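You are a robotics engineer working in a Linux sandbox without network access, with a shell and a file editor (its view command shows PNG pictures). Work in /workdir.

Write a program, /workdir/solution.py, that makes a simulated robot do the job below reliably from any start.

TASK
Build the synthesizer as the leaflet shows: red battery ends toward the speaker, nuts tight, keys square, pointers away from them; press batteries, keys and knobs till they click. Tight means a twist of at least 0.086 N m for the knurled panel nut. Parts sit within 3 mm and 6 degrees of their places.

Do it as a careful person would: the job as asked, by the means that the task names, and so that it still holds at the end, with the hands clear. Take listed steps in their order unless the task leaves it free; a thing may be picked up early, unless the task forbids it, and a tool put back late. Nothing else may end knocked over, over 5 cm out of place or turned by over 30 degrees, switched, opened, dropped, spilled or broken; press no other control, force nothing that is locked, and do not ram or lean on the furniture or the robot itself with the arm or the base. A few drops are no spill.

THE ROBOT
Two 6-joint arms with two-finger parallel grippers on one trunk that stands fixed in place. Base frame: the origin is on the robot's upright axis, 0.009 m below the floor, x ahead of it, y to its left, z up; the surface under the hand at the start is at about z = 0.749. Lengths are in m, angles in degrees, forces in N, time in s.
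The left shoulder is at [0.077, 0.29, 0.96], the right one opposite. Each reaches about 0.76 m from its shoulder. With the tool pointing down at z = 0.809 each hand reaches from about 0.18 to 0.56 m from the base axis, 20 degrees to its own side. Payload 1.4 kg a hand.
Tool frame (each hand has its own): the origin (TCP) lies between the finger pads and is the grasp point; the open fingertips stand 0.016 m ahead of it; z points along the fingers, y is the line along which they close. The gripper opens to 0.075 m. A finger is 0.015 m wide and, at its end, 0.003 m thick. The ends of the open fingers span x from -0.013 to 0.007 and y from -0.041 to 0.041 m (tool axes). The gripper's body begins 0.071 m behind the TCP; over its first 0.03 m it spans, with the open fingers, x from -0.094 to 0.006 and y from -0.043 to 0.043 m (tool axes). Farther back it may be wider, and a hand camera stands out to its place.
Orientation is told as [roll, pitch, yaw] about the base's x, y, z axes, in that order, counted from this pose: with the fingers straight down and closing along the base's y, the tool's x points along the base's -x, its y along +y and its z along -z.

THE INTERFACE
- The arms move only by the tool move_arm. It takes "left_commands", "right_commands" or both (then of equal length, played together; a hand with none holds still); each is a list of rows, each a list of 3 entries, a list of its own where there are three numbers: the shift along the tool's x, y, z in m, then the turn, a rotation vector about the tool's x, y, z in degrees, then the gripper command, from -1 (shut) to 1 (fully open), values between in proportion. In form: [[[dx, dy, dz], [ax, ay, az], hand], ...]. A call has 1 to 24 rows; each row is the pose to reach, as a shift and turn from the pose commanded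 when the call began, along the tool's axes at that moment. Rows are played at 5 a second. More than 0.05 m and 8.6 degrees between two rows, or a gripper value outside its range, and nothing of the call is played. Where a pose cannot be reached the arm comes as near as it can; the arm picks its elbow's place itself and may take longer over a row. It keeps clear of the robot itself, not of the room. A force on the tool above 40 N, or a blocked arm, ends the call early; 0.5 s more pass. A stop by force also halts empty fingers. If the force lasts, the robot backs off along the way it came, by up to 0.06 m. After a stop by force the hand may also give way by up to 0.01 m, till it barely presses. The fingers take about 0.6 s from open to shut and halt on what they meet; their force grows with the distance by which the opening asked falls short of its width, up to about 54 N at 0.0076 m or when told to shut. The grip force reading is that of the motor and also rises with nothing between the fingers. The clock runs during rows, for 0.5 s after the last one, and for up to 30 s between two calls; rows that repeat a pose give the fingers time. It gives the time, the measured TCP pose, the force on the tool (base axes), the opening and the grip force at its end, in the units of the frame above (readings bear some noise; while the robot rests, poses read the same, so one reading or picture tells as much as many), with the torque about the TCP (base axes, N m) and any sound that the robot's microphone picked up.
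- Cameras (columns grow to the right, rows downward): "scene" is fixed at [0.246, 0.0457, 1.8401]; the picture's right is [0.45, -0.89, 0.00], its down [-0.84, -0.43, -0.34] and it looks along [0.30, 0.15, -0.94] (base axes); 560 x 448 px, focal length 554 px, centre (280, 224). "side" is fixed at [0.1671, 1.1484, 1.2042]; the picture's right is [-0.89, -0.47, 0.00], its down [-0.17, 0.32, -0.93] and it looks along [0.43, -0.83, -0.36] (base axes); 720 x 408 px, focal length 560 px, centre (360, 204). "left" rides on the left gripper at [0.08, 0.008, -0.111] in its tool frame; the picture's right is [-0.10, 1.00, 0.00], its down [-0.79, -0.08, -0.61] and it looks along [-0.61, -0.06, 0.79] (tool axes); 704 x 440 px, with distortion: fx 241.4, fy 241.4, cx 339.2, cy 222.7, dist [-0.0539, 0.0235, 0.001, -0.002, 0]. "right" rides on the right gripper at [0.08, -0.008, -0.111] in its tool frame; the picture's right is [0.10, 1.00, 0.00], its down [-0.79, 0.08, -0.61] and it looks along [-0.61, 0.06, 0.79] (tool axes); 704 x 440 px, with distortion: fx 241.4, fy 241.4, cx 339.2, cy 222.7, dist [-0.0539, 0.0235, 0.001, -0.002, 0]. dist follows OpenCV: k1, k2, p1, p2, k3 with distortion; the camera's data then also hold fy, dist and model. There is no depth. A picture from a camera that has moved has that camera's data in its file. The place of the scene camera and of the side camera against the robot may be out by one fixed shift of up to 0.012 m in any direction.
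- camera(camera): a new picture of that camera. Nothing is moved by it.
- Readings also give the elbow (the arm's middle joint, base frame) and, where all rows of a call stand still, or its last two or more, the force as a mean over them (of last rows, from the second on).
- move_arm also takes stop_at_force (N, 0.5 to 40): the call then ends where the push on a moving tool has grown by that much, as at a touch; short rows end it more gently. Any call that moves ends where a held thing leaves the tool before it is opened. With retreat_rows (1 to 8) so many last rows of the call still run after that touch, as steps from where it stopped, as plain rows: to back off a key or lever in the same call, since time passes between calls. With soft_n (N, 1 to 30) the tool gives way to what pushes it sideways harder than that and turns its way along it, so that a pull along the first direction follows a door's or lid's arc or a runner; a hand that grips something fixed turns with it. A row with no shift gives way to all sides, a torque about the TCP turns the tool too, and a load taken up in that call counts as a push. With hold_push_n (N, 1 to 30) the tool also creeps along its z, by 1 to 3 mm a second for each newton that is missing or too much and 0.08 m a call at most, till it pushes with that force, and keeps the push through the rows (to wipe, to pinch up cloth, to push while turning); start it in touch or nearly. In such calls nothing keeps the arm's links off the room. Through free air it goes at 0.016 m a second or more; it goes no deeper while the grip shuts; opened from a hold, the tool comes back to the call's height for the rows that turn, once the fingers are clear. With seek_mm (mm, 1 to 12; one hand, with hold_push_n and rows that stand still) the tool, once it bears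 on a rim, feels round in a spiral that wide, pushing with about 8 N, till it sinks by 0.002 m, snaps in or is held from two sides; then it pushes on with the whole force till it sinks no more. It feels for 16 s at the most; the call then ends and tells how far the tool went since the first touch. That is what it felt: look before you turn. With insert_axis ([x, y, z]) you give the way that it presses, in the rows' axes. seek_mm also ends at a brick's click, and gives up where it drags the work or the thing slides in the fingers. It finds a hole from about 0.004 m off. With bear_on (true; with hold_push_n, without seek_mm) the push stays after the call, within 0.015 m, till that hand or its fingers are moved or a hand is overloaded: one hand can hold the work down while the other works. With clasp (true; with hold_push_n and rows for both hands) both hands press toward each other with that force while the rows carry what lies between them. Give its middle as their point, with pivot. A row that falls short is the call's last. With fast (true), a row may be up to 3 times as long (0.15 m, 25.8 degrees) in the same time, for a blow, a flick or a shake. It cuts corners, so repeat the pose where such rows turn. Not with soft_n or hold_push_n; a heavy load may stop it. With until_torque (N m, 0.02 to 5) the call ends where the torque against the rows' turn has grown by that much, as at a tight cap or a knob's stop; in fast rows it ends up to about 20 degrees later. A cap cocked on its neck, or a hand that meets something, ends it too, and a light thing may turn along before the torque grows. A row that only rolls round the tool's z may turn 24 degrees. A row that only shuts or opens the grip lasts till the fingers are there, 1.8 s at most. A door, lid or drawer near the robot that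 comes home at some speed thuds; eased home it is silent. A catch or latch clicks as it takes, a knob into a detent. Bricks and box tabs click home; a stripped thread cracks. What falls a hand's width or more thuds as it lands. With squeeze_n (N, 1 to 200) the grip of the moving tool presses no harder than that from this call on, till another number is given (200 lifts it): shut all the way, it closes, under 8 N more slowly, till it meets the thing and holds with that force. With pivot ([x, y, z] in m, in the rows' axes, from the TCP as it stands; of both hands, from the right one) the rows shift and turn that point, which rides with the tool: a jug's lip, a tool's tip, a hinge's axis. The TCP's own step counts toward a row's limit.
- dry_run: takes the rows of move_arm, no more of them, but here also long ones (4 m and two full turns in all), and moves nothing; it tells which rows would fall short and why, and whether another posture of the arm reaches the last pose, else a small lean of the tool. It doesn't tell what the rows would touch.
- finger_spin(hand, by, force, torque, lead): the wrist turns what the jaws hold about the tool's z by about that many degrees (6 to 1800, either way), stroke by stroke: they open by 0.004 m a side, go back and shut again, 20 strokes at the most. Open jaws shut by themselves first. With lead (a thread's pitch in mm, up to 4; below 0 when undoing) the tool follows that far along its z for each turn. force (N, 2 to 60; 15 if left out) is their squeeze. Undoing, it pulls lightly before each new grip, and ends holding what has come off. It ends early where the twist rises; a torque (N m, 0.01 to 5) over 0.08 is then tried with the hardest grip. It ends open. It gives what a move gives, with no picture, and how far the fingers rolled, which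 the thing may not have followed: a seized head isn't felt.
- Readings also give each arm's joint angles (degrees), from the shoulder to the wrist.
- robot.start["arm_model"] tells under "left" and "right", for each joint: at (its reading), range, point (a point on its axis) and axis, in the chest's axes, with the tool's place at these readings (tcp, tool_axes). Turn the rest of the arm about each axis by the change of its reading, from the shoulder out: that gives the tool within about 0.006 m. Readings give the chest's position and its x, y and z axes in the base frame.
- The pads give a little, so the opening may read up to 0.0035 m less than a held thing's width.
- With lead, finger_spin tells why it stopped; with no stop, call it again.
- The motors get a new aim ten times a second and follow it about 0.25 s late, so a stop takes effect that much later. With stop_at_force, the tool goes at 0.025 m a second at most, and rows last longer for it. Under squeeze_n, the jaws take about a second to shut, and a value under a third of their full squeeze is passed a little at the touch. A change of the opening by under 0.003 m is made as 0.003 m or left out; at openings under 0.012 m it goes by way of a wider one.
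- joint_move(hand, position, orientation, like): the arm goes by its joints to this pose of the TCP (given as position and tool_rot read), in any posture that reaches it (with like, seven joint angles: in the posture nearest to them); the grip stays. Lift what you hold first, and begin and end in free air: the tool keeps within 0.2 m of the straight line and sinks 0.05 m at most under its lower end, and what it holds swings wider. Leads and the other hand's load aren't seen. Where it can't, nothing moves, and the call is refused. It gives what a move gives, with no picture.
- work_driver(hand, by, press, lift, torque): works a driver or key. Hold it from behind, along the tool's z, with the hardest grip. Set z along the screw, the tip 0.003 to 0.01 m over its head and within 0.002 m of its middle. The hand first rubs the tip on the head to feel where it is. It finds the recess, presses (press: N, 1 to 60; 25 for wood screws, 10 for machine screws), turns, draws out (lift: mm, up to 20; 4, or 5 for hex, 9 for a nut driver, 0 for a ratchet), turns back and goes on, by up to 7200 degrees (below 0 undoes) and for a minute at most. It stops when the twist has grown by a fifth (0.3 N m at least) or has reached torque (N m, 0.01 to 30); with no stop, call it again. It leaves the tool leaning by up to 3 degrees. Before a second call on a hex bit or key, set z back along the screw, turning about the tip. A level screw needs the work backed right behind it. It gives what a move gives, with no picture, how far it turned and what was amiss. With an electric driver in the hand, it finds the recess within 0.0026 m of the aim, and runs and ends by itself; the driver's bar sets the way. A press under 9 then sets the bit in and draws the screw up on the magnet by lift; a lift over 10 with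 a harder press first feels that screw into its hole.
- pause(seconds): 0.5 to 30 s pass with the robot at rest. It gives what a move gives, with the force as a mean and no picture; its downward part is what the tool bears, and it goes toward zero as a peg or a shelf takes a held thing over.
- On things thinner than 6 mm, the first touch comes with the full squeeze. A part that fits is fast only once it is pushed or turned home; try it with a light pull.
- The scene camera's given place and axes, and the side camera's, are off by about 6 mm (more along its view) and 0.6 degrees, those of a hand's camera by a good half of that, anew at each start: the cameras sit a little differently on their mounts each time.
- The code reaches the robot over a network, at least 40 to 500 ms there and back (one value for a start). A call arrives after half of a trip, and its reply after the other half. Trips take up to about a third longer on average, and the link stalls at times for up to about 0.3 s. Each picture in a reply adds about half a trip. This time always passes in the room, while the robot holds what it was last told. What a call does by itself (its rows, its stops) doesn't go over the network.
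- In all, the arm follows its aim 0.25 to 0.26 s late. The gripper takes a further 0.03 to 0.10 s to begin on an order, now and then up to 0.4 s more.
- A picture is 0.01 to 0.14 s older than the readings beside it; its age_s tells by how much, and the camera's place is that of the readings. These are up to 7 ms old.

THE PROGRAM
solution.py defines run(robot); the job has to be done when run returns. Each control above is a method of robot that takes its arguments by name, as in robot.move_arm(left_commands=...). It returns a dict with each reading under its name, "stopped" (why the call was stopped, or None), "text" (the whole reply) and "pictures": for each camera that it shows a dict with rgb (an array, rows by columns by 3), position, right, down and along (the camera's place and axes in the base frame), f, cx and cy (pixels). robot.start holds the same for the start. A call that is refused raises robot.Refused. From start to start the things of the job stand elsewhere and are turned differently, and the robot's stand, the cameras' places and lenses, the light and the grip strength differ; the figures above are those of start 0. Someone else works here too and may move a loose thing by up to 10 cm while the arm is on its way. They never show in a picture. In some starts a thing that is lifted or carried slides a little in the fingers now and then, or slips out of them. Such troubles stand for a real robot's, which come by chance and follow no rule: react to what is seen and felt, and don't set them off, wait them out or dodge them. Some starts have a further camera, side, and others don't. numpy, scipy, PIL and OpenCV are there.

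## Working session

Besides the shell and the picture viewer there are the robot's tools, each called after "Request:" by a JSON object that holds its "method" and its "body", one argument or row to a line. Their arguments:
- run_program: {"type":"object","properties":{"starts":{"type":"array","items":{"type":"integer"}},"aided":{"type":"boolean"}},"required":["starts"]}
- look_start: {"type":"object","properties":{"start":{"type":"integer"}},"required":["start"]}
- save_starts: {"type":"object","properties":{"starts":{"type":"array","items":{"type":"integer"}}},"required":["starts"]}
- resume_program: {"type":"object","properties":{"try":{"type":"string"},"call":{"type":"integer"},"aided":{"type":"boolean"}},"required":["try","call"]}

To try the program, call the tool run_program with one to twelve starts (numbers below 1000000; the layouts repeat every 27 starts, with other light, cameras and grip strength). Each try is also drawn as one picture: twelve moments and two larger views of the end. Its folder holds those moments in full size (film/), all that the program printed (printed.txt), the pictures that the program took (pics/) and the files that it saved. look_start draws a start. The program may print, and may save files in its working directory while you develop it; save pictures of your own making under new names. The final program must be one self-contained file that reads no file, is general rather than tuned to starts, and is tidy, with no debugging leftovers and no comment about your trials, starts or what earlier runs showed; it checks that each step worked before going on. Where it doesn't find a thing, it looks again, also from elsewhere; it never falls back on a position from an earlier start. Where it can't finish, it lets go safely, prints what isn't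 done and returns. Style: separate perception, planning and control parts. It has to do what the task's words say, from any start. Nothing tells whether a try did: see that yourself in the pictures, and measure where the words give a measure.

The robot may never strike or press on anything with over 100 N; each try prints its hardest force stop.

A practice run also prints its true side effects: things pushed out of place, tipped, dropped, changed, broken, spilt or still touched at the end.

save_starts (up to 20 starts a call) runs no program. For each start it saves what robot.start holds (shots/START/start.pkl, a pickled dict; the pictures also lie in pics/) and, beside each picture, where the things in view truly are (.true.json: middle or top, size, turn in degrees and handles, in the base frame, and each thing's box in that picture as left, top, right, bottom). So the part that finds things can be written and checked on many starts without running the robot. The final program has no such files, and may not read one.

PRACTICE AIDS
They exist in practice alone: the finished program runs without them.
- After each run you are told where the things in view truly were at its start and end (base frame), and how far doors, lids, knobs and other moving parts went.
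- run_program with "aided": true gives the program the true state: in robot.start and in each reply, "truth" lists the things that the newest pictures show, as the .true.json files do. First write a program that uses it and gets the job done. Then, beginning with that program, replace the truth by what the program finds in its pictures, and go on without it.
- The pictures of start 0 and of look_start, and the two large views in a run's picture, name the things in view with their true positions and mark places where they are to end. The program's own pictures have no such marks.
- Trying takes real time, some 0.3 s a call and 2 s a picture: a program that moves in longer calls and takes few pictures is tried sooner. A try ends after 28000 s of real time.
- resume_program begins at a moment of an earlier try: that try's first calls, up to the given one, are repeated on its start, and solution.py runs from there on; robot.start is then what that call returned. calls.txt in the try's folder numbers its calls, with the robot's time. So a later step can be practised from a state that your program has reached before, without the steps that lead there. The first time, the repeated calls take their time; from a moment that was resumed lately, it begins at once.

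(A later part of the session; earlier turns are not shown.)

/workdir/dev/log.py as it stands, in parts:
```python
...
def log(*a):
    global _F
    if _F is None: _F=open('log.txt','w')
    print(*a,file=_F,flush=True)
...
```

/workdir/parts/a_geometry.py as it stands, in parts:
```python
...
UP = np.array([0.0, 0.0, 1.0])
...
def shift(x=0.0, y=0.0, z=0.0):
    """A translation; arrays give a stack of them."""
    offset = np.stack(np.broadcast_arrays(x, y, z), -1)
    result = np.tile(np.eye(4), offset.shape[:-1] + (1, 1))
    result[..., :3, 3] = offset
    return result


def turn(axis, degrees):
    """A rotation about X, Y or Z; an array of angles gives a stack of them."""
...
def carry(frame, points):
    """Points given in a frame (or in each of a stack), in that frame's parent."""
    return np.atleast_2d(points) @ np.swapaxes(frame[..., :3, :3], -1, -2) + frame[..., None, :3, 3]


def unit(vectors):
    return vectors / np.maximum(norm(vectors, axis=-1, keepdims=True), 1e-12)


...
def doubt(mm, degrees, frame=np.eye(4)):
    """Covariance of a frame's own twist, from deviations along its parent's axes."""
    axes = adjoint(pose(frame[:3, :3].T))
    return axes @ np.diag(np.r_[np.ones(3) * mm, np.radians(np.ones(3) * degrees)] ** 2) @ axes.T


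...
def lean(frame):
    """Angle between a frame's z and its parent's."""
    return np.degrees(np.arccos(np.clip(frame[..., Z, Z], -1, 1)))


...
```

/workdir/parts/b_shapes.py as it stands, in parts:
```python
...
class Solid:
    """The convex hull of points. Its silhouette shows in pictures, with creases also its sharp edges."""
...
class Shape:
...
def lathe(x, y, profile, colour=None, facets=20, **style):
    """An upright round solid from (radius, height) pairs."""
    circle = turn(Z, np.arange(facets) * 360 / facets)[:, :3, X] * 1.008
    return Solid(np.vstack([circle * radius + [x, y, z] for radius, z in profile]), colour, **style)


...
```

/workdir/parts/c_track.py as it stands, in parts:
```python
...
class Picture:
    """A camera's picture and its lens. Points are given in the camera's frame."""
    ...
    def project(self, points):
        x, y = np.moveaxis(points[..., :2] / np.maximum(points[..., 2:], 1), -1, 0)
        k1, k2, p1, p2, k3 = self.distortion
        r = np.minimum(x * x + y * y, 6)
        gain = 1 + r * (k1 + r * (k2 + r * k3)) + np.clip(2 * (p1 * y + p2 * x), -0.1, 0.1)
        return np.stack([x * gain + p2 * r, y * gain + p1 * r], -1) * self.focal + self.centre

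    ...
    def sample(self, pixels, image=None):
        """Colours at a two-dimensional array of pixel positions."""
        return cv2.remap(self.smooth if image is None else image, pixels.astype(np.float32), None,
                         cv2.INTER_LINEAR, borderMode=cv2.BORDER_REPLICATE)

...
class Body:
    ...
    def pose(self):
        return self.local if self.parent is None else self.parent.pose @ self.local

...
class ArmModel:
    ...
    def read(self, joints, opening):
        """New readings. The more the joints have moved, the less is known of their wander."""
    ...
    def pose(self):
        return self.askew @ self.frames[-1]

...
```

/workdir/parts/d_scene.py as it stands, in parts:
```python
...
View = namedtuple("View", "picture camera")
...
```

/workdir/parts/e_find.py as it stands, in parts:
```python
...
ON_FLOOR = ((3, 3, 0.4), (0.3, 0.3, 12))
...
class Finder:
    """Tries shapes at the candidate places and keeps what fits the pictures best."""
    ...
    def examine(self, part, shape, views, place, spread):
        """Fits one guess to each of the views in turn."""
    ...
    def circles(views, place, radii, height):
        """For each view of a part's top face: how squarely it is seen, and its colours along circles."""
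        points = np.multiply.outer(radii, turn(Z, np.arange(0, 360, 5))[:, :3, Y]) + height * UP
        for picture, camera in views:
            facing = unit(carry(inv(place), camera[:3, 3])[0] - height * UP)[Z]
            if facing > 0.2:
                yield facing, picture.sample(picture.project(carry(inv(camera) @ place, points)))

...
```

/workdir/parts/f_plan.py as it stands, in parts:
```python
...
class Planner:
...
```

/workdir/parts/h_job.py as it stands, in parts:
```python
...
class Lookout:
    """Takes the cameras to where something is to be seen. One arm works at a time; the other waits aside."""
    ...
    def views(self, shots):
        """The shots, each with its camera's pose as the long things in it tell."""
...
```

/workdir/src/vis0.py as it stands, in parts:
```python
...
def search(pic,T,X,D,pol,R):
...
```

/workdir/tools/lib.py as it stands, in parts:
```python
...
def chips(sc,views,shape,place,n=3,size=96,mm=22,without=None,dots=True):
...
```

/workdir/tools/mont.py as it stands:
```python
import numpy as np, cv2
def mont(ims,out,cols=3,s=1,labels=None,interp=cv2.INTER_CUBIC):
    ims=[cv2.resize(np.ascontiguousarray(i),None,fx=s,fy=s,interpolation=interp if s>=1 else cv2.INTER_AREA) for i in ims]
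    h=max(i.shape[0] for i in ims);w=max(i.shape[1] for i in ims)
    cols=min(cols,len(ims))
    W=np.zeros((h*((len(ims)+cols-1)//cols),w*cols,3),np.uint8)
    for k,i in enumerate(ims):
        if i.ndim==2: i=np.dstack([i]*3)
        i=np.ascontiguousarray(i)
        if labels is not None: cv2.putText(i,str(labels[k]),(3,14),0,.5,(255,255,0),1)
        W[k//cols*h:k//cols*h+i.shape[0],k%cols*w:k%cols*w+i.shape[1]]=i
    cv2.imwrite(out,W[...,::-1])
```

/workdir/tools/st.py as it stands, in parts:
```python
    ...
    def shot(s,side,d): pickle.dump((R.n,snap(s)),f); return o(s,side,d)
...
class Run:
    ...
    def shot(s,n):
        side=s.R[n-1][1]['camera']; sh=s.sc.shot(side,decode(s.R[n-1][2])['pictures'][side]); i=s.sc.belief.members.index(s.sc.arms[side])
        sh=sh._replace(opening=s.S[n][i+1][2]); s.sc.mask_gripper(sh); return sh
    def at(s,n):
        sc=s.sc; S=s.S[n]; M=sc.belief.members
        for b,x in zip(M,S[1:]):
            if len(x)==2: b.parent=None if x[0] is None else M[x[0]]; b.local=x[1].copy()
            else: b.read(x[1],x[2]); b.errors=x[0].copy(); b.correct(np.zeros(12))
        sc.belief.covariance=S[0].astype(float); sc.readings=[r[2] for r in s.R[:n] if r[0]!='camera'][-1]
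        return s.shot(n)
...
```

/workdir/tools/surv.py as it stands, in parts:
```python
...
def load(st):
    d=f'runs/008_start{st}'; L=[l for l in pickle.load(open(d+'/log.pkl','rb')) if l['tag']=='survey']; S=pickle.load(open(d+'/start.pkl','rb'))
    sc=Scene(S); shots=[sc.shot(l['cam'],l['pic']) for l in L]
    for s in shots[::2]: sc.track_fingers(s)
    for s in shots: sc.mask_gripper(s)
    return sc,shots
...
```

```bash
cd /workdir && cat > /tmp/k1.py <<'EOF'
exec(open('/workdir/tools/st.py').read().split("if __name__")[0])
import re,glob
def ks(b,rb=1.85,hb=7.1):
    c=[lathe(x*h/7.1,y*h/7.1,[(r,z)],facets=12).points for x in (-7.1,7.1) for y in (-7.1,7.1) for r,z,h in ((rb,b,hb),(1.85,6.6,7.1))]
    return Shape([Solid(np.vstack(c),"white",creases=True)])
SH=[ks(-4.4),ks(-5.5),ks(-6.5),ks(-6.5,hb=6.6),ks(-6.5,hb=7.5)]
ims=[];res=[]
for run in ['026_start80','026_start76','025_start63','026_start90','023_start41']:
    txt=open(f'/workdir/runs/{run}/log.txt',errors='ignore').read(); r=Run(run); k=0
    for blk in re.finditer(r'^> inspect (key) .*?^> \w+ .*?#(\d+)',txt,re.S|re.M):
        m=re.search(r'sight [a-z ]+ 0 (0\.\d\d)@(-?\d+),(-?\d+),t(\d+)',blk.group(0)); k+=1
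        if not m or k>7: continue
        n,x,y=int(blk.group(2)),float(m.group(2)),float(m.group(3))
        ns=[k for k in r.S if k<=n][-3:]; r.at([k for k in r.S if k>n][0]); sc=r.sc; S=[r.shot(k) for k in ns]
        part=min(sc.keys,key=lambda b:norm(b.pose[:2,3]-[x,y])); Lk=Lookout(None,sc,Planner(sc)); V=Lk.views(S); P=part.pose
        if lean(P)>60: P=P@shift(z=1.1)
        s=[Lk.finder.examine(part,sh,V,P,doubt(*ON_FLOOR,P)) for sh in SH]; res.append([a.score for a in s])
        print(run,n,f't{lean(P):.0f} z{part.local[2,3]:.0f}',np.round(res[-1],2))
        if k<3: ims.append(np.vstack([chips(sc,V,SH[j],s[j].place,size=150,mm=17,without=part,dots=1) for j in (0,2)]))
print(np.mean(res,0)); mont(ims,'/tmp/a.png',4,1,['']*len(ims))
EOF
python /tmp/k1.py
```

```text
Traceback (most recent call last):
  File "/tmp/k1.py", line 6, in <module>
    SH=[ks(-4.4),ks(-5.5),ks(-6.5),ks(-6.5,hb=6.6),ks(-6.5,hb=7.5)]
        ~~^^^^^^
  File "/tmp/k1.py", line 4, in ks
    c=[lathe(x*h/7.1,y*h/7.1,[(r,z)],facets=12).points for x in (-7.1,7.1) for y in (-7.1,7.1) for r,z,h in ((rb,b,hb),(1.85,6.6,7.1))]
       ~~~~~^^^^^^^^^^^^^^^^^^^^^^^^^^^^^^^^^^^
  File "/workdir/parts/b_shapes.py", line 87, in lathe
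    return Solid(np.vstack([circle * radius + [x, y, z] for radius, z in profile]), colour, **style)
  File "/workdir/parts/b_shapes.py", line 18, in __init__
    hull = ConvexHull(self.points)
  File "scipy/spatial/_qhull.pyx", line 2492, in scipy.spatial._qhull.ConvexHull.__init__
  File "scipy/spatial/_qhull.pyx", line 356, in scipy.spatial._qhull._Qhull.__init__
scipy.spatial._qhull.QhullError: QH6154 Qhull precision error: Initial simplex is flat (facet 1 is coplanar with the interior point)

While executing:  | qhull i Qt
Options selected for Qhull 2020.2.r 2020/08/31:
  run-id 576012056  incidence  Qtriangulate  _pre-merge  _zero-centrum
  _max-width 3.7  Error-roundoff 1.2e-14  _one-merge 8.7e-14
  _near-inside 4.4e-13  Visible-distance 2.5e-14  U-max-coplanar 2.5e-14
  Width-outside 5e-14  _wide-facet 1.5e-13  _maxoutside 9.9e-14

The input to qhull appears to be less than 3 dimensional, or a
computation has overflowed.

Qhull could not construct a clearly convex simplex from points:
- p3(v4):  -7.1  -5.2  -4.4
- p9(v3):  -7.1    -9  -4.4
- p0(v2):  -5.2  -7.1  -4.4
- p6(v1):    -9  -7.1  -4.4

The center point is coplanar with a facet, or a vertex is coplanar
with a neighboring facet.  The maximum round off error for
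computing distances is 1.2e-14.  The center point, facets and distances
to the center point are as follows:

center point     -7.1     -7.1     -4.4

facet p9 p0 p6 distance=    0
facet p3 p0 p6 distance=    0
facet p3 p9 p6 distance=    0
facet p3 p9 p0 distance=    0

These points either have a maximum or minimum x-coordinate, or
they maximize the determinant for k coordinates.  Trial points
are first selected from points that maximize a coordinate.

The min and max coordinates for each dimension are:
  0:    -8.965  -2.225e-308  difference= 8.965
  1:    -8.965  -2.225e-308  difference= 8.965
  2:      -4.4  -2.225e-308  difference=  4.4

If the input should be full dimensional, you have several options that
may determine an initial simplex:
  - use 'QJ'  to joggle the input and make it full dimensional
  - use 'QbB' to scale the points to the unit cube
  - use 'QR0' to randomly rotate the input for different maximum points
  - use 'Qs'  to search all points for the initial simplex
  - use 'En'  to specify a maximum roundoff error less than 1.2e-14.
  - trace execution with 'T3' to see the determinant for each point.

If the input is lower dimensional:
  - use 'QJ' to joggle the input and make it full dimensional
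  - use 'Qbk:0Bk:0' to delete coordinate k from the input.  You should
    pick the coordinate with the least range.  The hull will have the
    correct topology.
  - determine the flat containing the points, rotate the points
    into a coordinate plane, and delete the other coordinates.
  - add one or more points to make the input full dimensional.
```

View /tmp/a.png

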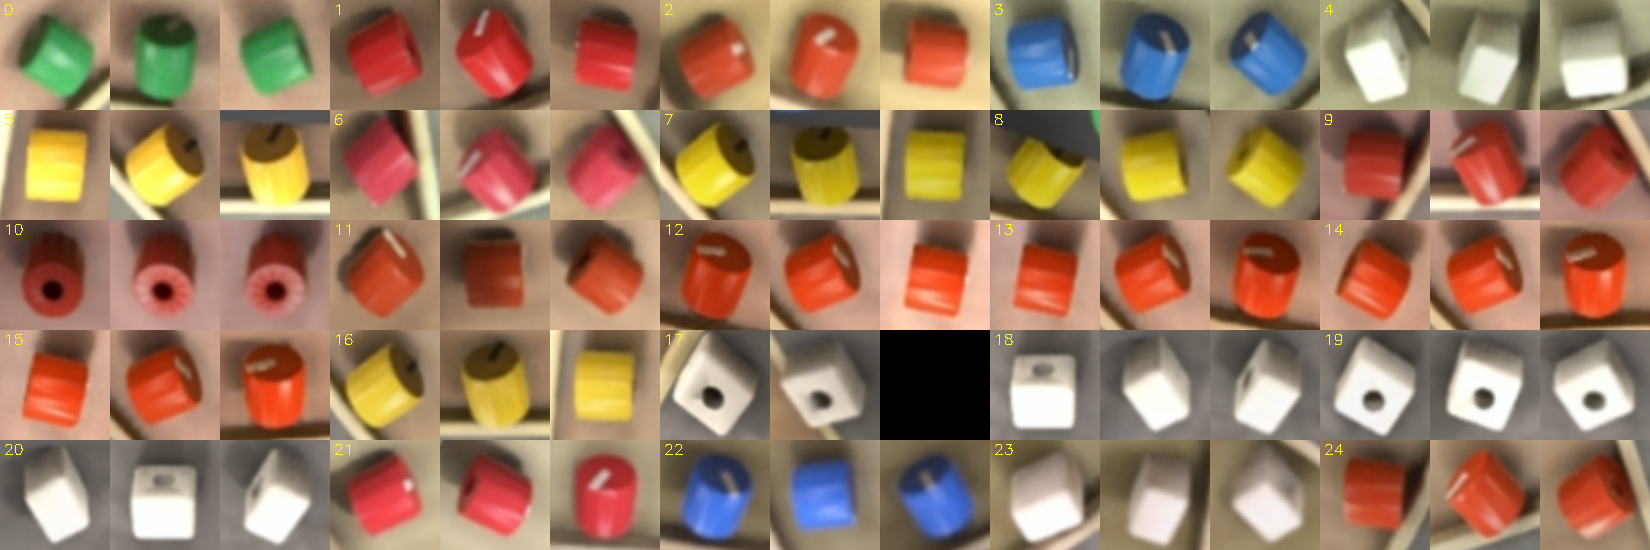

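```bash
cd /workdir && sed -i 's/\[(r,z)\],facets/[(r,z),(r,z+0.01)],facets/; s/facets=12).points for x/facets=12).points[:12] for x/' /tmp/k1.py && python /tmp/k1.py 2>&1 | tail -40
```

```text
026_start80 676 t0 z14 [0.73 0.71 0.7  0.71 0.69]
026_start80 698 t0 z6 [0.72 0.67 0.6  0.66 0.57]
026_start80 730 t0 z14 [0.73 0.7  0.68 0.69 0.68]
026_start80 752 t180 z14 [0.65 0.65 0.56 0.6  0.56]
026_start80 772 t90 z17 [0.66 0.65 0.64 0.61 0.65]
026_start80 793 t180 z14 [0.82 0.81 0.81 0.79 0.81]
026_start80 814 t90 z17 [0.64 0.65 0.6  0.57 0.63]
026_start76 755 t0 z6 [0.66 0.63 0.59 0.63 0.52]
026_start76 776 t0 z6 [0.64 0.58 0.54 0.58 0.5 ]
026_start76 810 t0 z14 [0.78 0.75 0.76 0.75 0.71]
026_start76 830 t0 z6 [0.63 0.58 0.54 0.57 0.51]
026_start76 863 t0 z14 [0.73 0.72 0.71 0.71 0.78]
026_start76 897 t0 z14 [0.72 0.7  0.69 0.71 0.72]
026_start76 929 t0 z14 [0.67 0.63 0.67 0.68 0.67]
025_start63 782 t0 z6 [0.63 0.6  0.57 0.6  0.53]
025_start63 811 t0 z6 [0.64 0.61 0.59 0.63 0.55]
025_start63 835 t0 z6 [0.74 0.71 0.66 0.7  0.64]
025_start63 873 t2 z62 [0.85 0.79 0.69 0.75 0.63]
025_start63 899 t47 z16 [0.56 0.64 0.65 0.68 0.63]
025_start63 923 t0 z6 [0.74 0.71 0.68 0.71 0.66]
025_start63 957 t0 z14 [0.82 0.77 0.81 0.8  0.84]
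026_start90 778 t0 z6 [0.75 0.69 0.64 0.68 0.61]
026_start90 793 t0 z6 [0.7  0.67 0.62 0.65 0.61]
026_start90 820 t0 z6 [0.67 0.64 0.6  0.62 0.57]
026_start90 838 t0 z6 [0.7  0.66 0.63 0.66 0.61]
026_start90 858 t0 z6 [0.73 0.7  0.65 0.7  0.62]
026_start90 896 t0 z14 [0.68 0.64 0.61 0.65 0.6 ]
026_start90 917 t0 z6 [0.75 0.71 0.67 0.69 0.66]
023_start41 682 t0 z6 [0.66 0.61 0.58 0.6  0.55]
023_start41 724 t0 z14 [0.6  0.58 0.55 0.57 0.61]
023_start41 755 t0 z14 [0.74 0.71 0.75 0.73 0.75]
023_start41 774 t0 z6 [0.74 0.71 0.67 0.72 0.66]
023_start41 806 t1 z14 [0.76 0.73 0.8  0.73 0.81]
023_start41 826 t0 z6 [0.74 0.71 0.64 0.72 0.62]
023_start41 863 t0 z14 [0.74 0.72 0.76 0.7  0.76]
[0.71 0.68 0.65 0.67 0.64]
```

View /tmp/a.png

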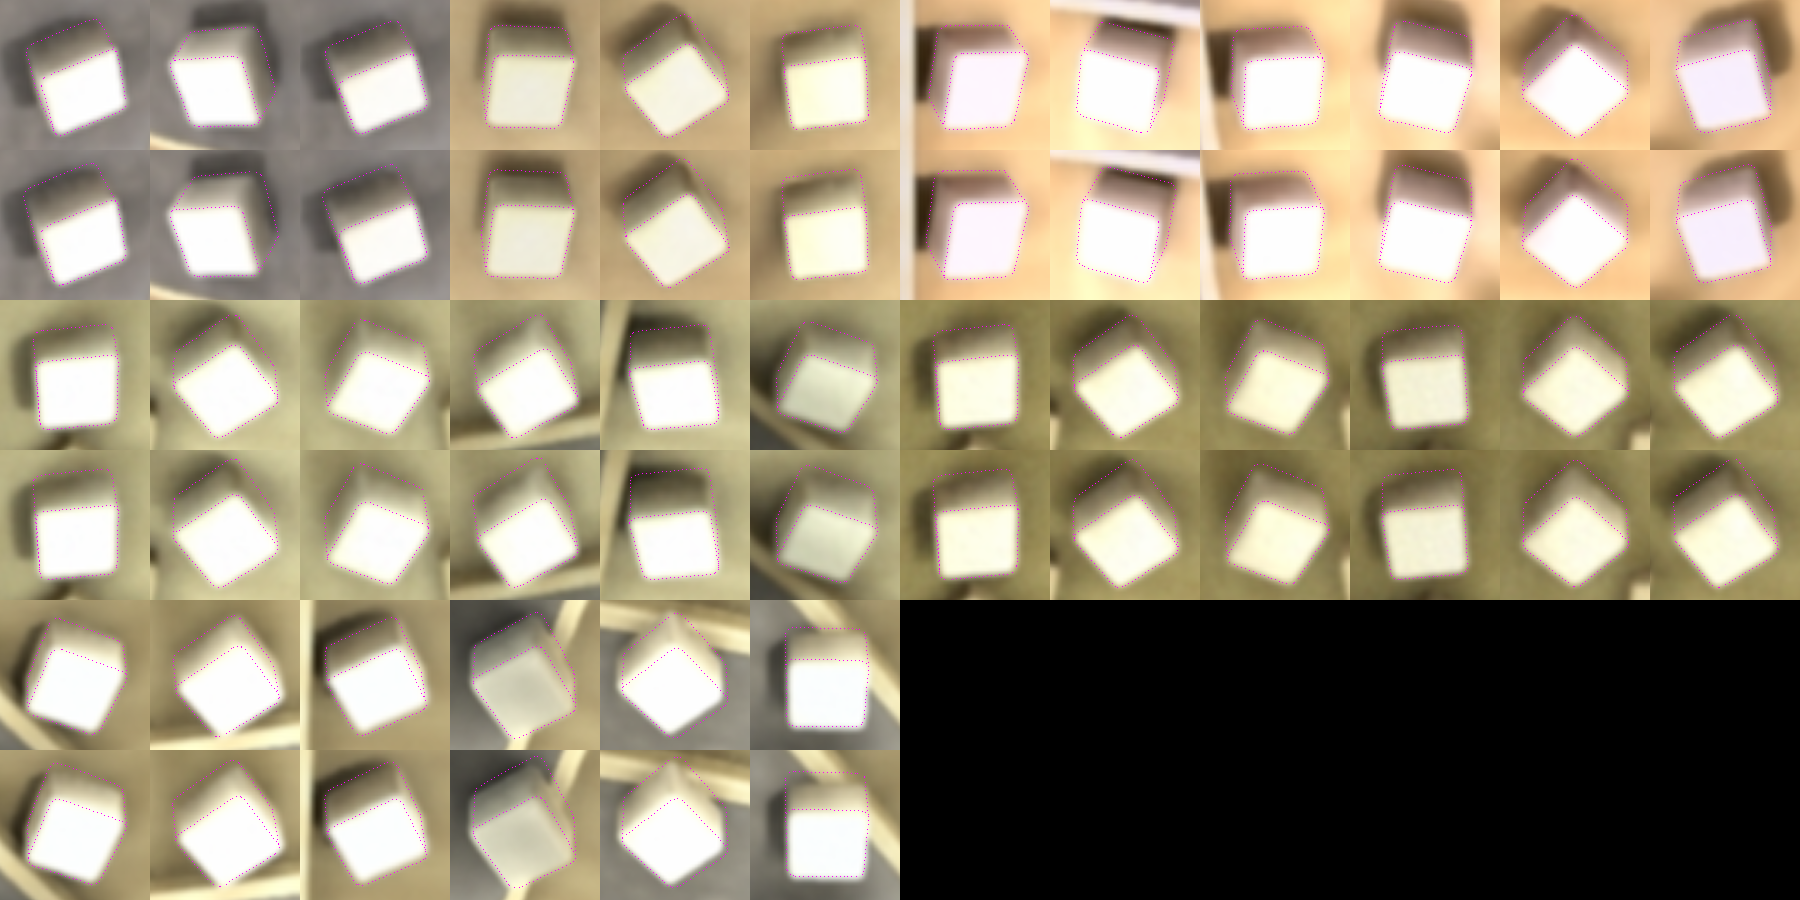

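```bash
cd /workdir && cat > /tmp/b3.py <<'EOF'
exec(open('/workdir/tools/lib.py').read())
D=pickle.load(open('/tmp/bore.pkl','rb'))
def pic(d): p=Picture.__new__(Picture); p.__dict__=d; return p
for i,(run,n,name,place,V,ch) in enumerate(D):
    V=[View(pic(d),c) for d,c in V]; s=f'{i:2d} {name[:6]:6s}'
    key=name=='key'
    for end in (place,place@turn(X,180)):
        h=6.6 if key else 8.1; s+=' |'
        for picture,camera in V:
            eye=unit(carry(inv(end),camera[:3,3])[0])
            if eye[Z]>0.15:
                pts=np.multiply.outer([-5,0,5],unit(np.cross(eye,UP)))[:,None]+np.outer(h+np.arange(-2.5,2.6,0.5),UP)
                l,m,r=np.log(picture.sample(picture.project(carry(inv(camera)@end,pts))).max(2)+10)
                s+=f' f{eye[Z]:.2f} d{(np.minimum(l,r)-m).max():+.2f};'
    print(s)
EOF
python /tmp/b3.py
```

```text
 0 green  | f0.40 d+0.27; f0.56 d+0.10; | f0.24 d+0.10;
 1 red kn | f0.31 d+0.12; | f0.46 d+0.03;
 2 red kn | f0.56 d-0.01; f0.32 d-0.03; | f0.17 d+0.03;
 3 blue k | f0.40 d+0.11; f0.56 d+0.02; f0.27 d+0.08; |
 4 key    | f0.27 d-0.07; | f0.18 d+0.00; f0.57 d+0.02;
 5 yellow | | f0.61 d+0.46; f0.49 d+0.51;
 6 red kn | f0.47 d+0.15; | f0.43 d-0.01;
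 7 yellow | | f0.59 d+0.27; f0.47 d+0.49;
 8 yellow | f0.37 d+0.15; | f0.47 d+0.28; f0.19 d+0.08;
 9 red kn | f0.46 d+0.03; | f0.42 d-0.00;
10 red kn | f0.85 d+1.52; f0.82 d+1.32; f0.83 d+1.23; |
11 red kn | f0.41 d-0.02; | f0.40 d+0.36;
12 red kn | f0.55 d-0.00; f0.34 d+0.17; |
13 red kn | f0.61 d+0.03; f0.34 d+0.19; |
14 red kn | f0.27 d+0.08; | f0.60 d+0.03; f0.33 d+0.11;
15 red kn | f0.61 d+0.03; f0.34 d+0.09; |
16 yellow | | f0.58 d+0.37; f0.40 d+0.53;
17 key    | f0.76 d+1.33; f0.88 d+1.84; f0.96 d+0.00; |
18 key    | f0.30 d-0.16; | f0.29 d+0.34; f0.52 d+0.46;
19 key    | f0.85 d+1.37; f0.80 d+1.24; f0.86 d+1.42; |
20 key    | f0.21 d-0.10; | f0.29 d+0.22; f0.51 d+0.35;
21 red kn | f0.63 d-0.00; f0.22 d-0.02; | f0.30 d+0.20;
22 blue k | | f0.49 d-0.04; f0.60 d+0.06; f0.18 d-0.02;
23 key    | f0.43 d+0.04; | f0.17 d-0.01; f0.57 d-0.08;
24 red kn | f0.44 d+0.12; | f0.38 d-0.05;
```

```bash
cd /workdir && cat > /tmp/b2.py <<'EOF'
exec(open('/workdir/tools/lib.py').read())
D=pickle.load(open('/tmp/bore.pkl','rb'))
def pic(d): p=Picture.__new__(Picture); p.__dict__=d; return p
for i,(run,n,name,place,V,ch) in enumerate(D):
    V=[View(pic(d),c) for d,c in V]; s=f'{i:2d} {name[:6]:6s}'
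    if name!='key': continue
    for end in (place,place@turn(X,180)):
        s+=' |'
        for v in V:
            ds=[(w,np.diff(np.log(np.median(c.max(2),axis=1)+10))[0]) for h in (3.3,4.4,5.5,6.6,7.7,8.8) for w,c in Finder.circles([v],end,(1.4,6),h)]
            if ds: s+=f' f{ds[0][0]:.2f} {np.round([d for w,d in ds],2)}'
    print(s)
EOF
python /tmp/b2.py
```

```text
 4 key    | f0.25 [-0.03 -0.09 -0.08 -0.02  0.02  0.01] | f0.56 [-0.04 -0.03 -0.02 -0.    0.02  0.05]
17 key    | f0.76 [0.33 0.82 1.11 1.21 0.93 0.64] f0.87 [1.46 1.56 1.63 1.48 1.29 1.12] f0.96 [ 0. -0. -0. -0. -0. -0.] |
18 key    | f0.29 [-0.06 -0.05 -0.02 -0.   -0.04 -0.19] | f0.27 [-0.14 -0.01  0.3   0.11 -0.03  0.24] f0.50 [ 0.36  0.38  0.27 -0.01 -0.27 -0.03]
19 key    | f0.85 [0.97 1.09 1.16 1.06 0.94 0.81] f0.80 [0.39 0.83 1.04 1.08 0.99 0.82] f0.85 [0.48 0.94 1.05 1.21 1.   0.78] |
20 key    | | f0.28 [-0.16 -0.06  0.21  0.11 -0.06  0.27] f0.50 [ 0.3   0.29  0.15 -0.09 -0.2   0.03]
23 key    | f0.41 [-0.14 -0.06  0.02  0.11  0.13  0.06] | f0.56 [-0.03 -0.03 -0.02 -0.    0.04  0.04]
```

```bash
cd /workdir && cat tools/ways.py; python tools/ways.py 026_start75 battery 97 430 418
```

```text
# ways.py RUN name n x y : all resting ways' fits for the inspection whose last shot is n
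exec(open('/workdir/tools/st.py').read().split("if __name__")[0])
r=Run(sys.argv[1]); name=sys.argv[2].replace('_',' '); n=int(sys.argv[3]); xy=np.array(sys.argv[4:6],float)
ns=[k for k in r.S if k<=n][-3:]; r.at([k for k in r.S if k>n][0]); sc=r.sc; S=[r.shot(k) for k in ns]
part=min([b for b in sc.parts if b.name==name],key=lambda b:norm(b.pose[:2,3]-xy))
Lk=Lookout(None,sc,Planner(sc)); V=Lk.views(S); T=[]; f=Lk.finder.examine
def ex(p,sh,v,place,spread): s=f(p,sh,v,place,spread); T.append((s,place)); return s
Lk.finder.examine=ex; part.parent=None
best=Lk.finder.identify(part,V,shift(*xy,sc.table.pose[2,3])); print('best',best.score,lean(best.place))
T.sort(key=lambda t:-t[0].score); rows=[];L=[]
for s,p in T[:6]:
    print(f'{s.score:.2f} from t{lean(p):.0f}',s.place[:3,3].round(1),f't{lean(s.place):.0f} h{heading(s.place[:3,2]):.0f}','gapmin',sc.gaps(carry(s.place,part.shape.points),6,part).min().round(1),'mid',sc.gaps(s.place[None,:3,3],9,part).round(1))
    rows.append(np.vstack([chips(sc,V,part.shape,s.place,size=150,mm=20,without=part,dots=d) for d in ((0,1) if len(rows)<2 else (1,1))])); L.append(f'{s.score:.2f}')
mont(rows[:4],'/tmp/a.png',2,1,L)
best 0.5198311027742405 1.1845205788809938
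0.64 from t0 [438.2 419.  739.8] t6 h-0 gapmin -5.5 mid [3.8]
0.52 from t0 [425.8 421.5 742.3] t7 h-99 gapmin -1.3 mid [6.3]
```

```bash
cd /workdir && python tools/st.py 026_start75 352 360 371 377 384 388 >/dev/null; cat tools/jl.py; sed -n '/tighten nut/,/bring_plinth/p' runs/026_start75/log.txt | cut -c1-200 | tail -32; cat parts/g_control.py
```

```text
exec(open('/workdir/tools/st.py').read().split("if __name__")[0])
S,R=records(sys.argv[1])
for n in range(int(sys.argv[2]),int(sys.argv[3])+1):
    name,kw,r=R[n-1]
    if name=='camera': continue
    side='left' if 'left_commands' in kw or kw.get('hand')=='left' else 'right'
    rows=kw.get(side+'_commands',[[[0,0,0],[0,0,0],0]])
    print(n,r['time'],len(rows),np.round(np.multiply(rows[-1][0],1000),1),solve_joints(side,read_tool(r,side)).round(1),r[side+'_joint angles'],read_tool(r,side)[:3,3].round(1),r[side+'_wrist_force'],[l[:150] for l in r['text'].split('\n') if l and not l.startswith(('left_','right_','chest','time'))])
     see #340 board NO 0.89/0.02
     see #340 plinth NO 0.68/0.02
   grip 15.4 
     see #346 panel 0.81/0.21
     see #346 board NO 0.90/0.02
     see #346 plinth NO 0.57/0.02
   grip 15.1 
     see #352 panel 0.78/0.21
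     see #352 board NO 0.80/0.02
     see #352 plinth NO 0.57/0.02
   grip 15.4 
  # 355 move_arm 792.5 the torque grew by the amount asked; the commanded pose is n []
     see #358 panel 0.73/0.18
     see #358 board NO 0.78/0.02
     see #358 plinth NO 0.81/0.05
   grip 15.4 
     see #364 panel 0.68/0.17
     see #364 board NO 0.67/0.02
     see #364 plinth NO 0.75/0.05
   ease 8 [ 1.5 -1.4  1.6] 
   grip 15.1 
     see #371 panel 0.50/0.15
     see #371 board NO 0.73/0.01
     see #371 plinth NO 0.49/0.04
   grip 15.1 
  # 374 move_arm 852.5 the torque grew by the amount asked; the commanded pose is n []
     see #377 panel NO 0.06/0.17
     see #377 board NO 0.11/0.02
     see #377 plinth NO 0.29/0.03
!! tighten Displaced the plinth isn't where it was #377
> recover #377 t857
> bring_plinth 60 #379 t860
# =============================================================================
# Control: moving one arm
# =============================================================================

class Setback(Exception):
    """A step has not worked; the job looks again and tries anew."""


class Displaced(Setback):
    """The plinth has been moved."""


class Lost(Exception):
    """The job can't go on."""


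class Arm:
    """The joints are soft and stick, so fine moves carry a small, fading shake that works them loose."""
    FRICTION = np.array([0.3, 0.75, -0.55, 0.35, 0.45, 0.35])
    STIFFNESS = np.array([80, 80, 80, 10, 10, 5])
    TRAVEL_HEIGHT = 95
    STRETCHED_ELBOW = 62

    def __init__(self, robot, scene, side, team):
        self.robot, self.scene, self.side, self.team = robot, scene, side, team
        self.model = scene.arms[side]
        self.aim, self.aim_known = self.model.reading, False
        self.droop = np.array([0, 0, -0.2, 0.1, -0.05, 0])
        self.opening = 75
        self.load = None
        self.snapped = False

    def tool_at(self, joints):
        return joint_frames(self.side, joints)[-1]

    def order(self, control, **arguments):
        try:
            reply = self.scene.readings = control(**arguments)
        except self.robot.Refused as refusal:
            raise Setback(str(refusal)) from refusal
        self.scene.catch_up()
        self.snapped |= any(sound in str(reply.get("heard")) for sound in ("snap", "click"))
        if reply["stopped"]:
            for arm in self.team.values():
                arm.aim, arm.aim_known = arm.model.reading, False
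            raise Setback(reply["stopped"])

    def play(self, path, **options):
        """Plays joint angles, one set to a row."""
        for first in range(0, len(path), 24):
            batch, start = path[first:first + 24], self.tool_at(self.aim)
            twists = [twist_between(start, self.tool_at(joints)) for joints in batch]
            rows = [[(t[:3] / 1000).tolist(), np.degrees(t[3:]).tolist(), self.opening / 37.5 - 1] for t in twists]
            self.order(self.robot.move_arm, **{self.side + "_commands": rows}, **options)
            self.aim = batch[-1]

    def steps(self, waypoints, mm=40, degrees=7):
        """The way from the present aim through the waypoints, cut into rows."""
        path = []
        for start, end in zip([self.aim, *waypoints], waypoints):
            tools = [self.tool_at(joints) for joints in np.linspace(start, end, 5)]
            twists = np.array([twist_between(a, b) for a, b in zip(tools, tools[1:])])
            count = 4 * max(norm(twists[:, :3], axis=1).max() / mm, np.degrees(norm(twists[:, 3:], axis=1)).max() / degrees)
            path += list(np.linspace(start, end, int(np.ceil(count - 1e-3)) + 1)[1:])
        return path

    def raised(self, joints, mm):
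        """Joint angles for the tool that much higher; at full stretch the shoulder lifts it."""
        higher = solve_joints(self.side, shift(z=mm) @ self.tool_at(joints))
        if ((higher > JOINT_LOW - 1) & (higher < JOINT_HIGH + 1)).all():
            return higher
        reach = norm((self.tool_at(joints)[:3, 3] - SHOULDERS[self.side])[:2])
        return joints - np.eye(6)[1] * np.degrees(mm / reach)

    def aloft(self, joints):
        """The same posture, raised till hand and load pass over everything."""
        points = hand_points(75)[0]
        if self.load:
            points = np.vstack([points, carry(self.load.local, self.load.shape.points)])
        lowest = carry(self.model.askew @ self.tool_at(joints + self.model.errors[0]), points)[:, Z].min()
        return self.raised(joints, max(self.scene.table.pose[Z, 3] + self.TRAVEL_HEIGHT - lowest, 0))

    def jump(self, joints):
        """A move in free air that needs no knowledge of the present aim."""
        tool = self.tool_at(joints)
        angles = Rotation.from_matrix((tool @ FINGERS_DOWN)[:3, :3]).as_euler("xyz", degrees=True)
        self.order(self.robot.joint_move, hand=self.side, position=(tool[:3, 3] / 1000).tolist(),
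                   orientation=angles.tolist())
        self.aim, self.aim_known = joints, True

    def travel(self, joints):
        """Up, across and down."""
        if not self.aim_known:
            self.play(self.steps([self.raised(self.aloft(self.aim), 20)]))
            self.jump(self.aim)
        across = np.linspace(self.aim, joints, 2 + int(abs(joints - self.aim).max() / 25))
        self.play(self.steps([self.aloft(between) for between in across] + [joints]) + [joints])
        fell_short = "short by" in self.scene.readings["text"]
        self.aim_known = abs(self.aim - self.model.reading).max() < 4 and not fell_short
        if fell_short:
            with contextlib.suppress(Setback):
                self.jump(joints)

    def hover(self, tool, height=HOVER):
        self.travel(self.raised(self.joints_for(tool), height))

    def lift(self, mm):
        self.play(self.steps([self.raised(self.aim, mm)], 12))

    def joints_for(self, tool):
        joints = self.model.reading_for(tool)
        if not np.isfinite(joints).all():
            raise Setback("out of reach")
        return joints + self.droop

    def shaken(self, path, strength=2.5):
        sizes = np.r_[np.full(len(path), strength), np.linspace(3, 0.8, 12), 0]
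        rows = path + (path or [self.aim])[-1:] * 13
        return list(rows + np.outer(sizes * (-1) ** np.arange(len(rows), 0, -1), self.FRICTION))

    def ease(self, tool, mm=8):
        """A slow, shaken move; gives by how much the tool has missed its aim."""
        self.play(self.shaken(self.steps([self.joints_for(tool)], mm, 2)))
        if any(words in self.scene.readings["text"] for words in ("leant on", "robot's body")):
            self.aim_known = False
            raise Setback("something is in the arm's way")
        return self.model.pose[:3, 3] - tool[:3, 3]

    def settle(self, tool, within=0.6):
        """Brings the tool to a pose in free air, and learns how far the joints droop there."""
        for _ in range(3):
            miss = self.ease(tool)
            self.droop += 0.25 * (self.aim - self.model.reading - self.droop)
            if norm(miss) < within:
                break

    def reach(self, tool):
        """Brings the tool to a pose close to things, making up for what it misses by; gives the last miss.

        A stretched arm ends each move some mm off by chance, shaken or not, so it is only nudged till it is there.
        """
        bias, misses = np.zeros(3), [self.ease(tool)]
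        for slack in np.linspace(1, 1.8, 14):
            miss, heights = misses[-1], np.array(misses)[-3:, Z]
            arrived = norm(miss[:2]) < 1.3 * slack and abs(miss[Z] + 0.4) < 1.6 * slack
            if arrived or len(misses) > 2 and heights.min() > 1 and np.ptp(heights) < 0.8:
                break
            bias = (bias - 0.5 * miss.clip(-4, 4)).clip(-7, 7)
            if self.aim[2] < self.STRETCHED_ELBOW:
                self.play([self.joints_for(shift(*bias) @ tool)])
            else:
                self.ease(shift(*bias) @ tool)
            misses.append(self.model.pose[:3, 3] - tool[:3, 3])
        return misses[-1]

    def open_to(self, opening):
        self.opening, self.load = opening, None
        self.play([self.aim] * 2)

    def grip(self, squeeze):
        """Shuts the jaws and gives their opening. A part that shifts as they close may stop the call."""
        self.opening, joints = 0, self.aim
        try:
            self.play([joints] * 2, squeeze_n=squeeze)
        except Setback:
            self.play([joints] * 4, squeeze_n=squeeze)
        return self.model.opening

    def yielding(self, force):
        """How far the joints give way while the fingertips push with this force."""
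        frames = joint_frames(self.side, self.model.reading)
        tip = carry(frames[-1], [0, 0, FINGERTIP])[0]
        return np.degrees(np.r_[force, np.cross(tip, force)] @ joint_twists(frames) / 1000 / self.STIFFNESS)

    def press(self, forces):
        """Pushes down harder and harder till something snaps home, and eases off again."""
        touching = self.model.reading + self.droop
        for force in forces:
            if not self.snapped:
                self.play(self.steps([touching + self.yielding(-force * UP)], 6, 3))
        self.play(self.steps([touching], 12, 4))

    def rub(self, tool, inner, outer):
        """Rubs the load around a pose in a widening spiral, bearing down lightly."""
        bearing = self.yielding(-2.5 * UP)
        offsets = turn(Z, np.arange(24) * 30)[:, :3, X] * np.linspace(inner, outer, 24)[:, None]
        path = [self.joints_for(shift(*offset) @ tool) + bearing for offset in offsets]
        self.play(self.shaken(path)[:23] + path[-1:])

    def pull(self, start, end):
        """Draws the fingertips from one pose to another while they bear down, leading them till they are there."""
        bearing, way, begun = self.yielding(-3 * UP), (end - start)[:3, 3], self.model.pose
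        self.play(self.steps([self.joints_for(start) + bearing], 6, 2))
        for lead in range(-8, 25, 4):
            self.play(self.shaken(self.steps([self.joints_for(shift(*lead * unit(way)) @ end) + bearing], 3, 2), 1))
            if (self.model.pose - begun)[:3, 3] @ unit(way) > norm(way) - 3:
                break
        self.play(self.steps([self.model.reading + self.droop], 12, 4))

    def wind(self, path):
        """Turns what the jaws hold along a path, leading the joints by their friction; tells whether it resisted."""
        try:
            self.play(list(path + 0.8 * abs(self.FRICTION) * np.tanh(np.gradient(path, axis=0) / 0.15))[1:], until_torque=0.11)
        except Setback:
            return True
        return False

    def wrench(self, joints, twist):
        """Turns on clockwise in small steps; tells whether the wrist came to bear this twist, friction aside."""
        self.play([joints] * 2, squeeze_n=200)
        for _ in range(10):
            self.play([self.aim + 0.7 * np.eye(6)[5]] * 2)
            if np.radians((self.aim - self.model.reading - self.FRICTION)[5]) * self.STIFFNESS[5] > twist:
                return True
        return False
```

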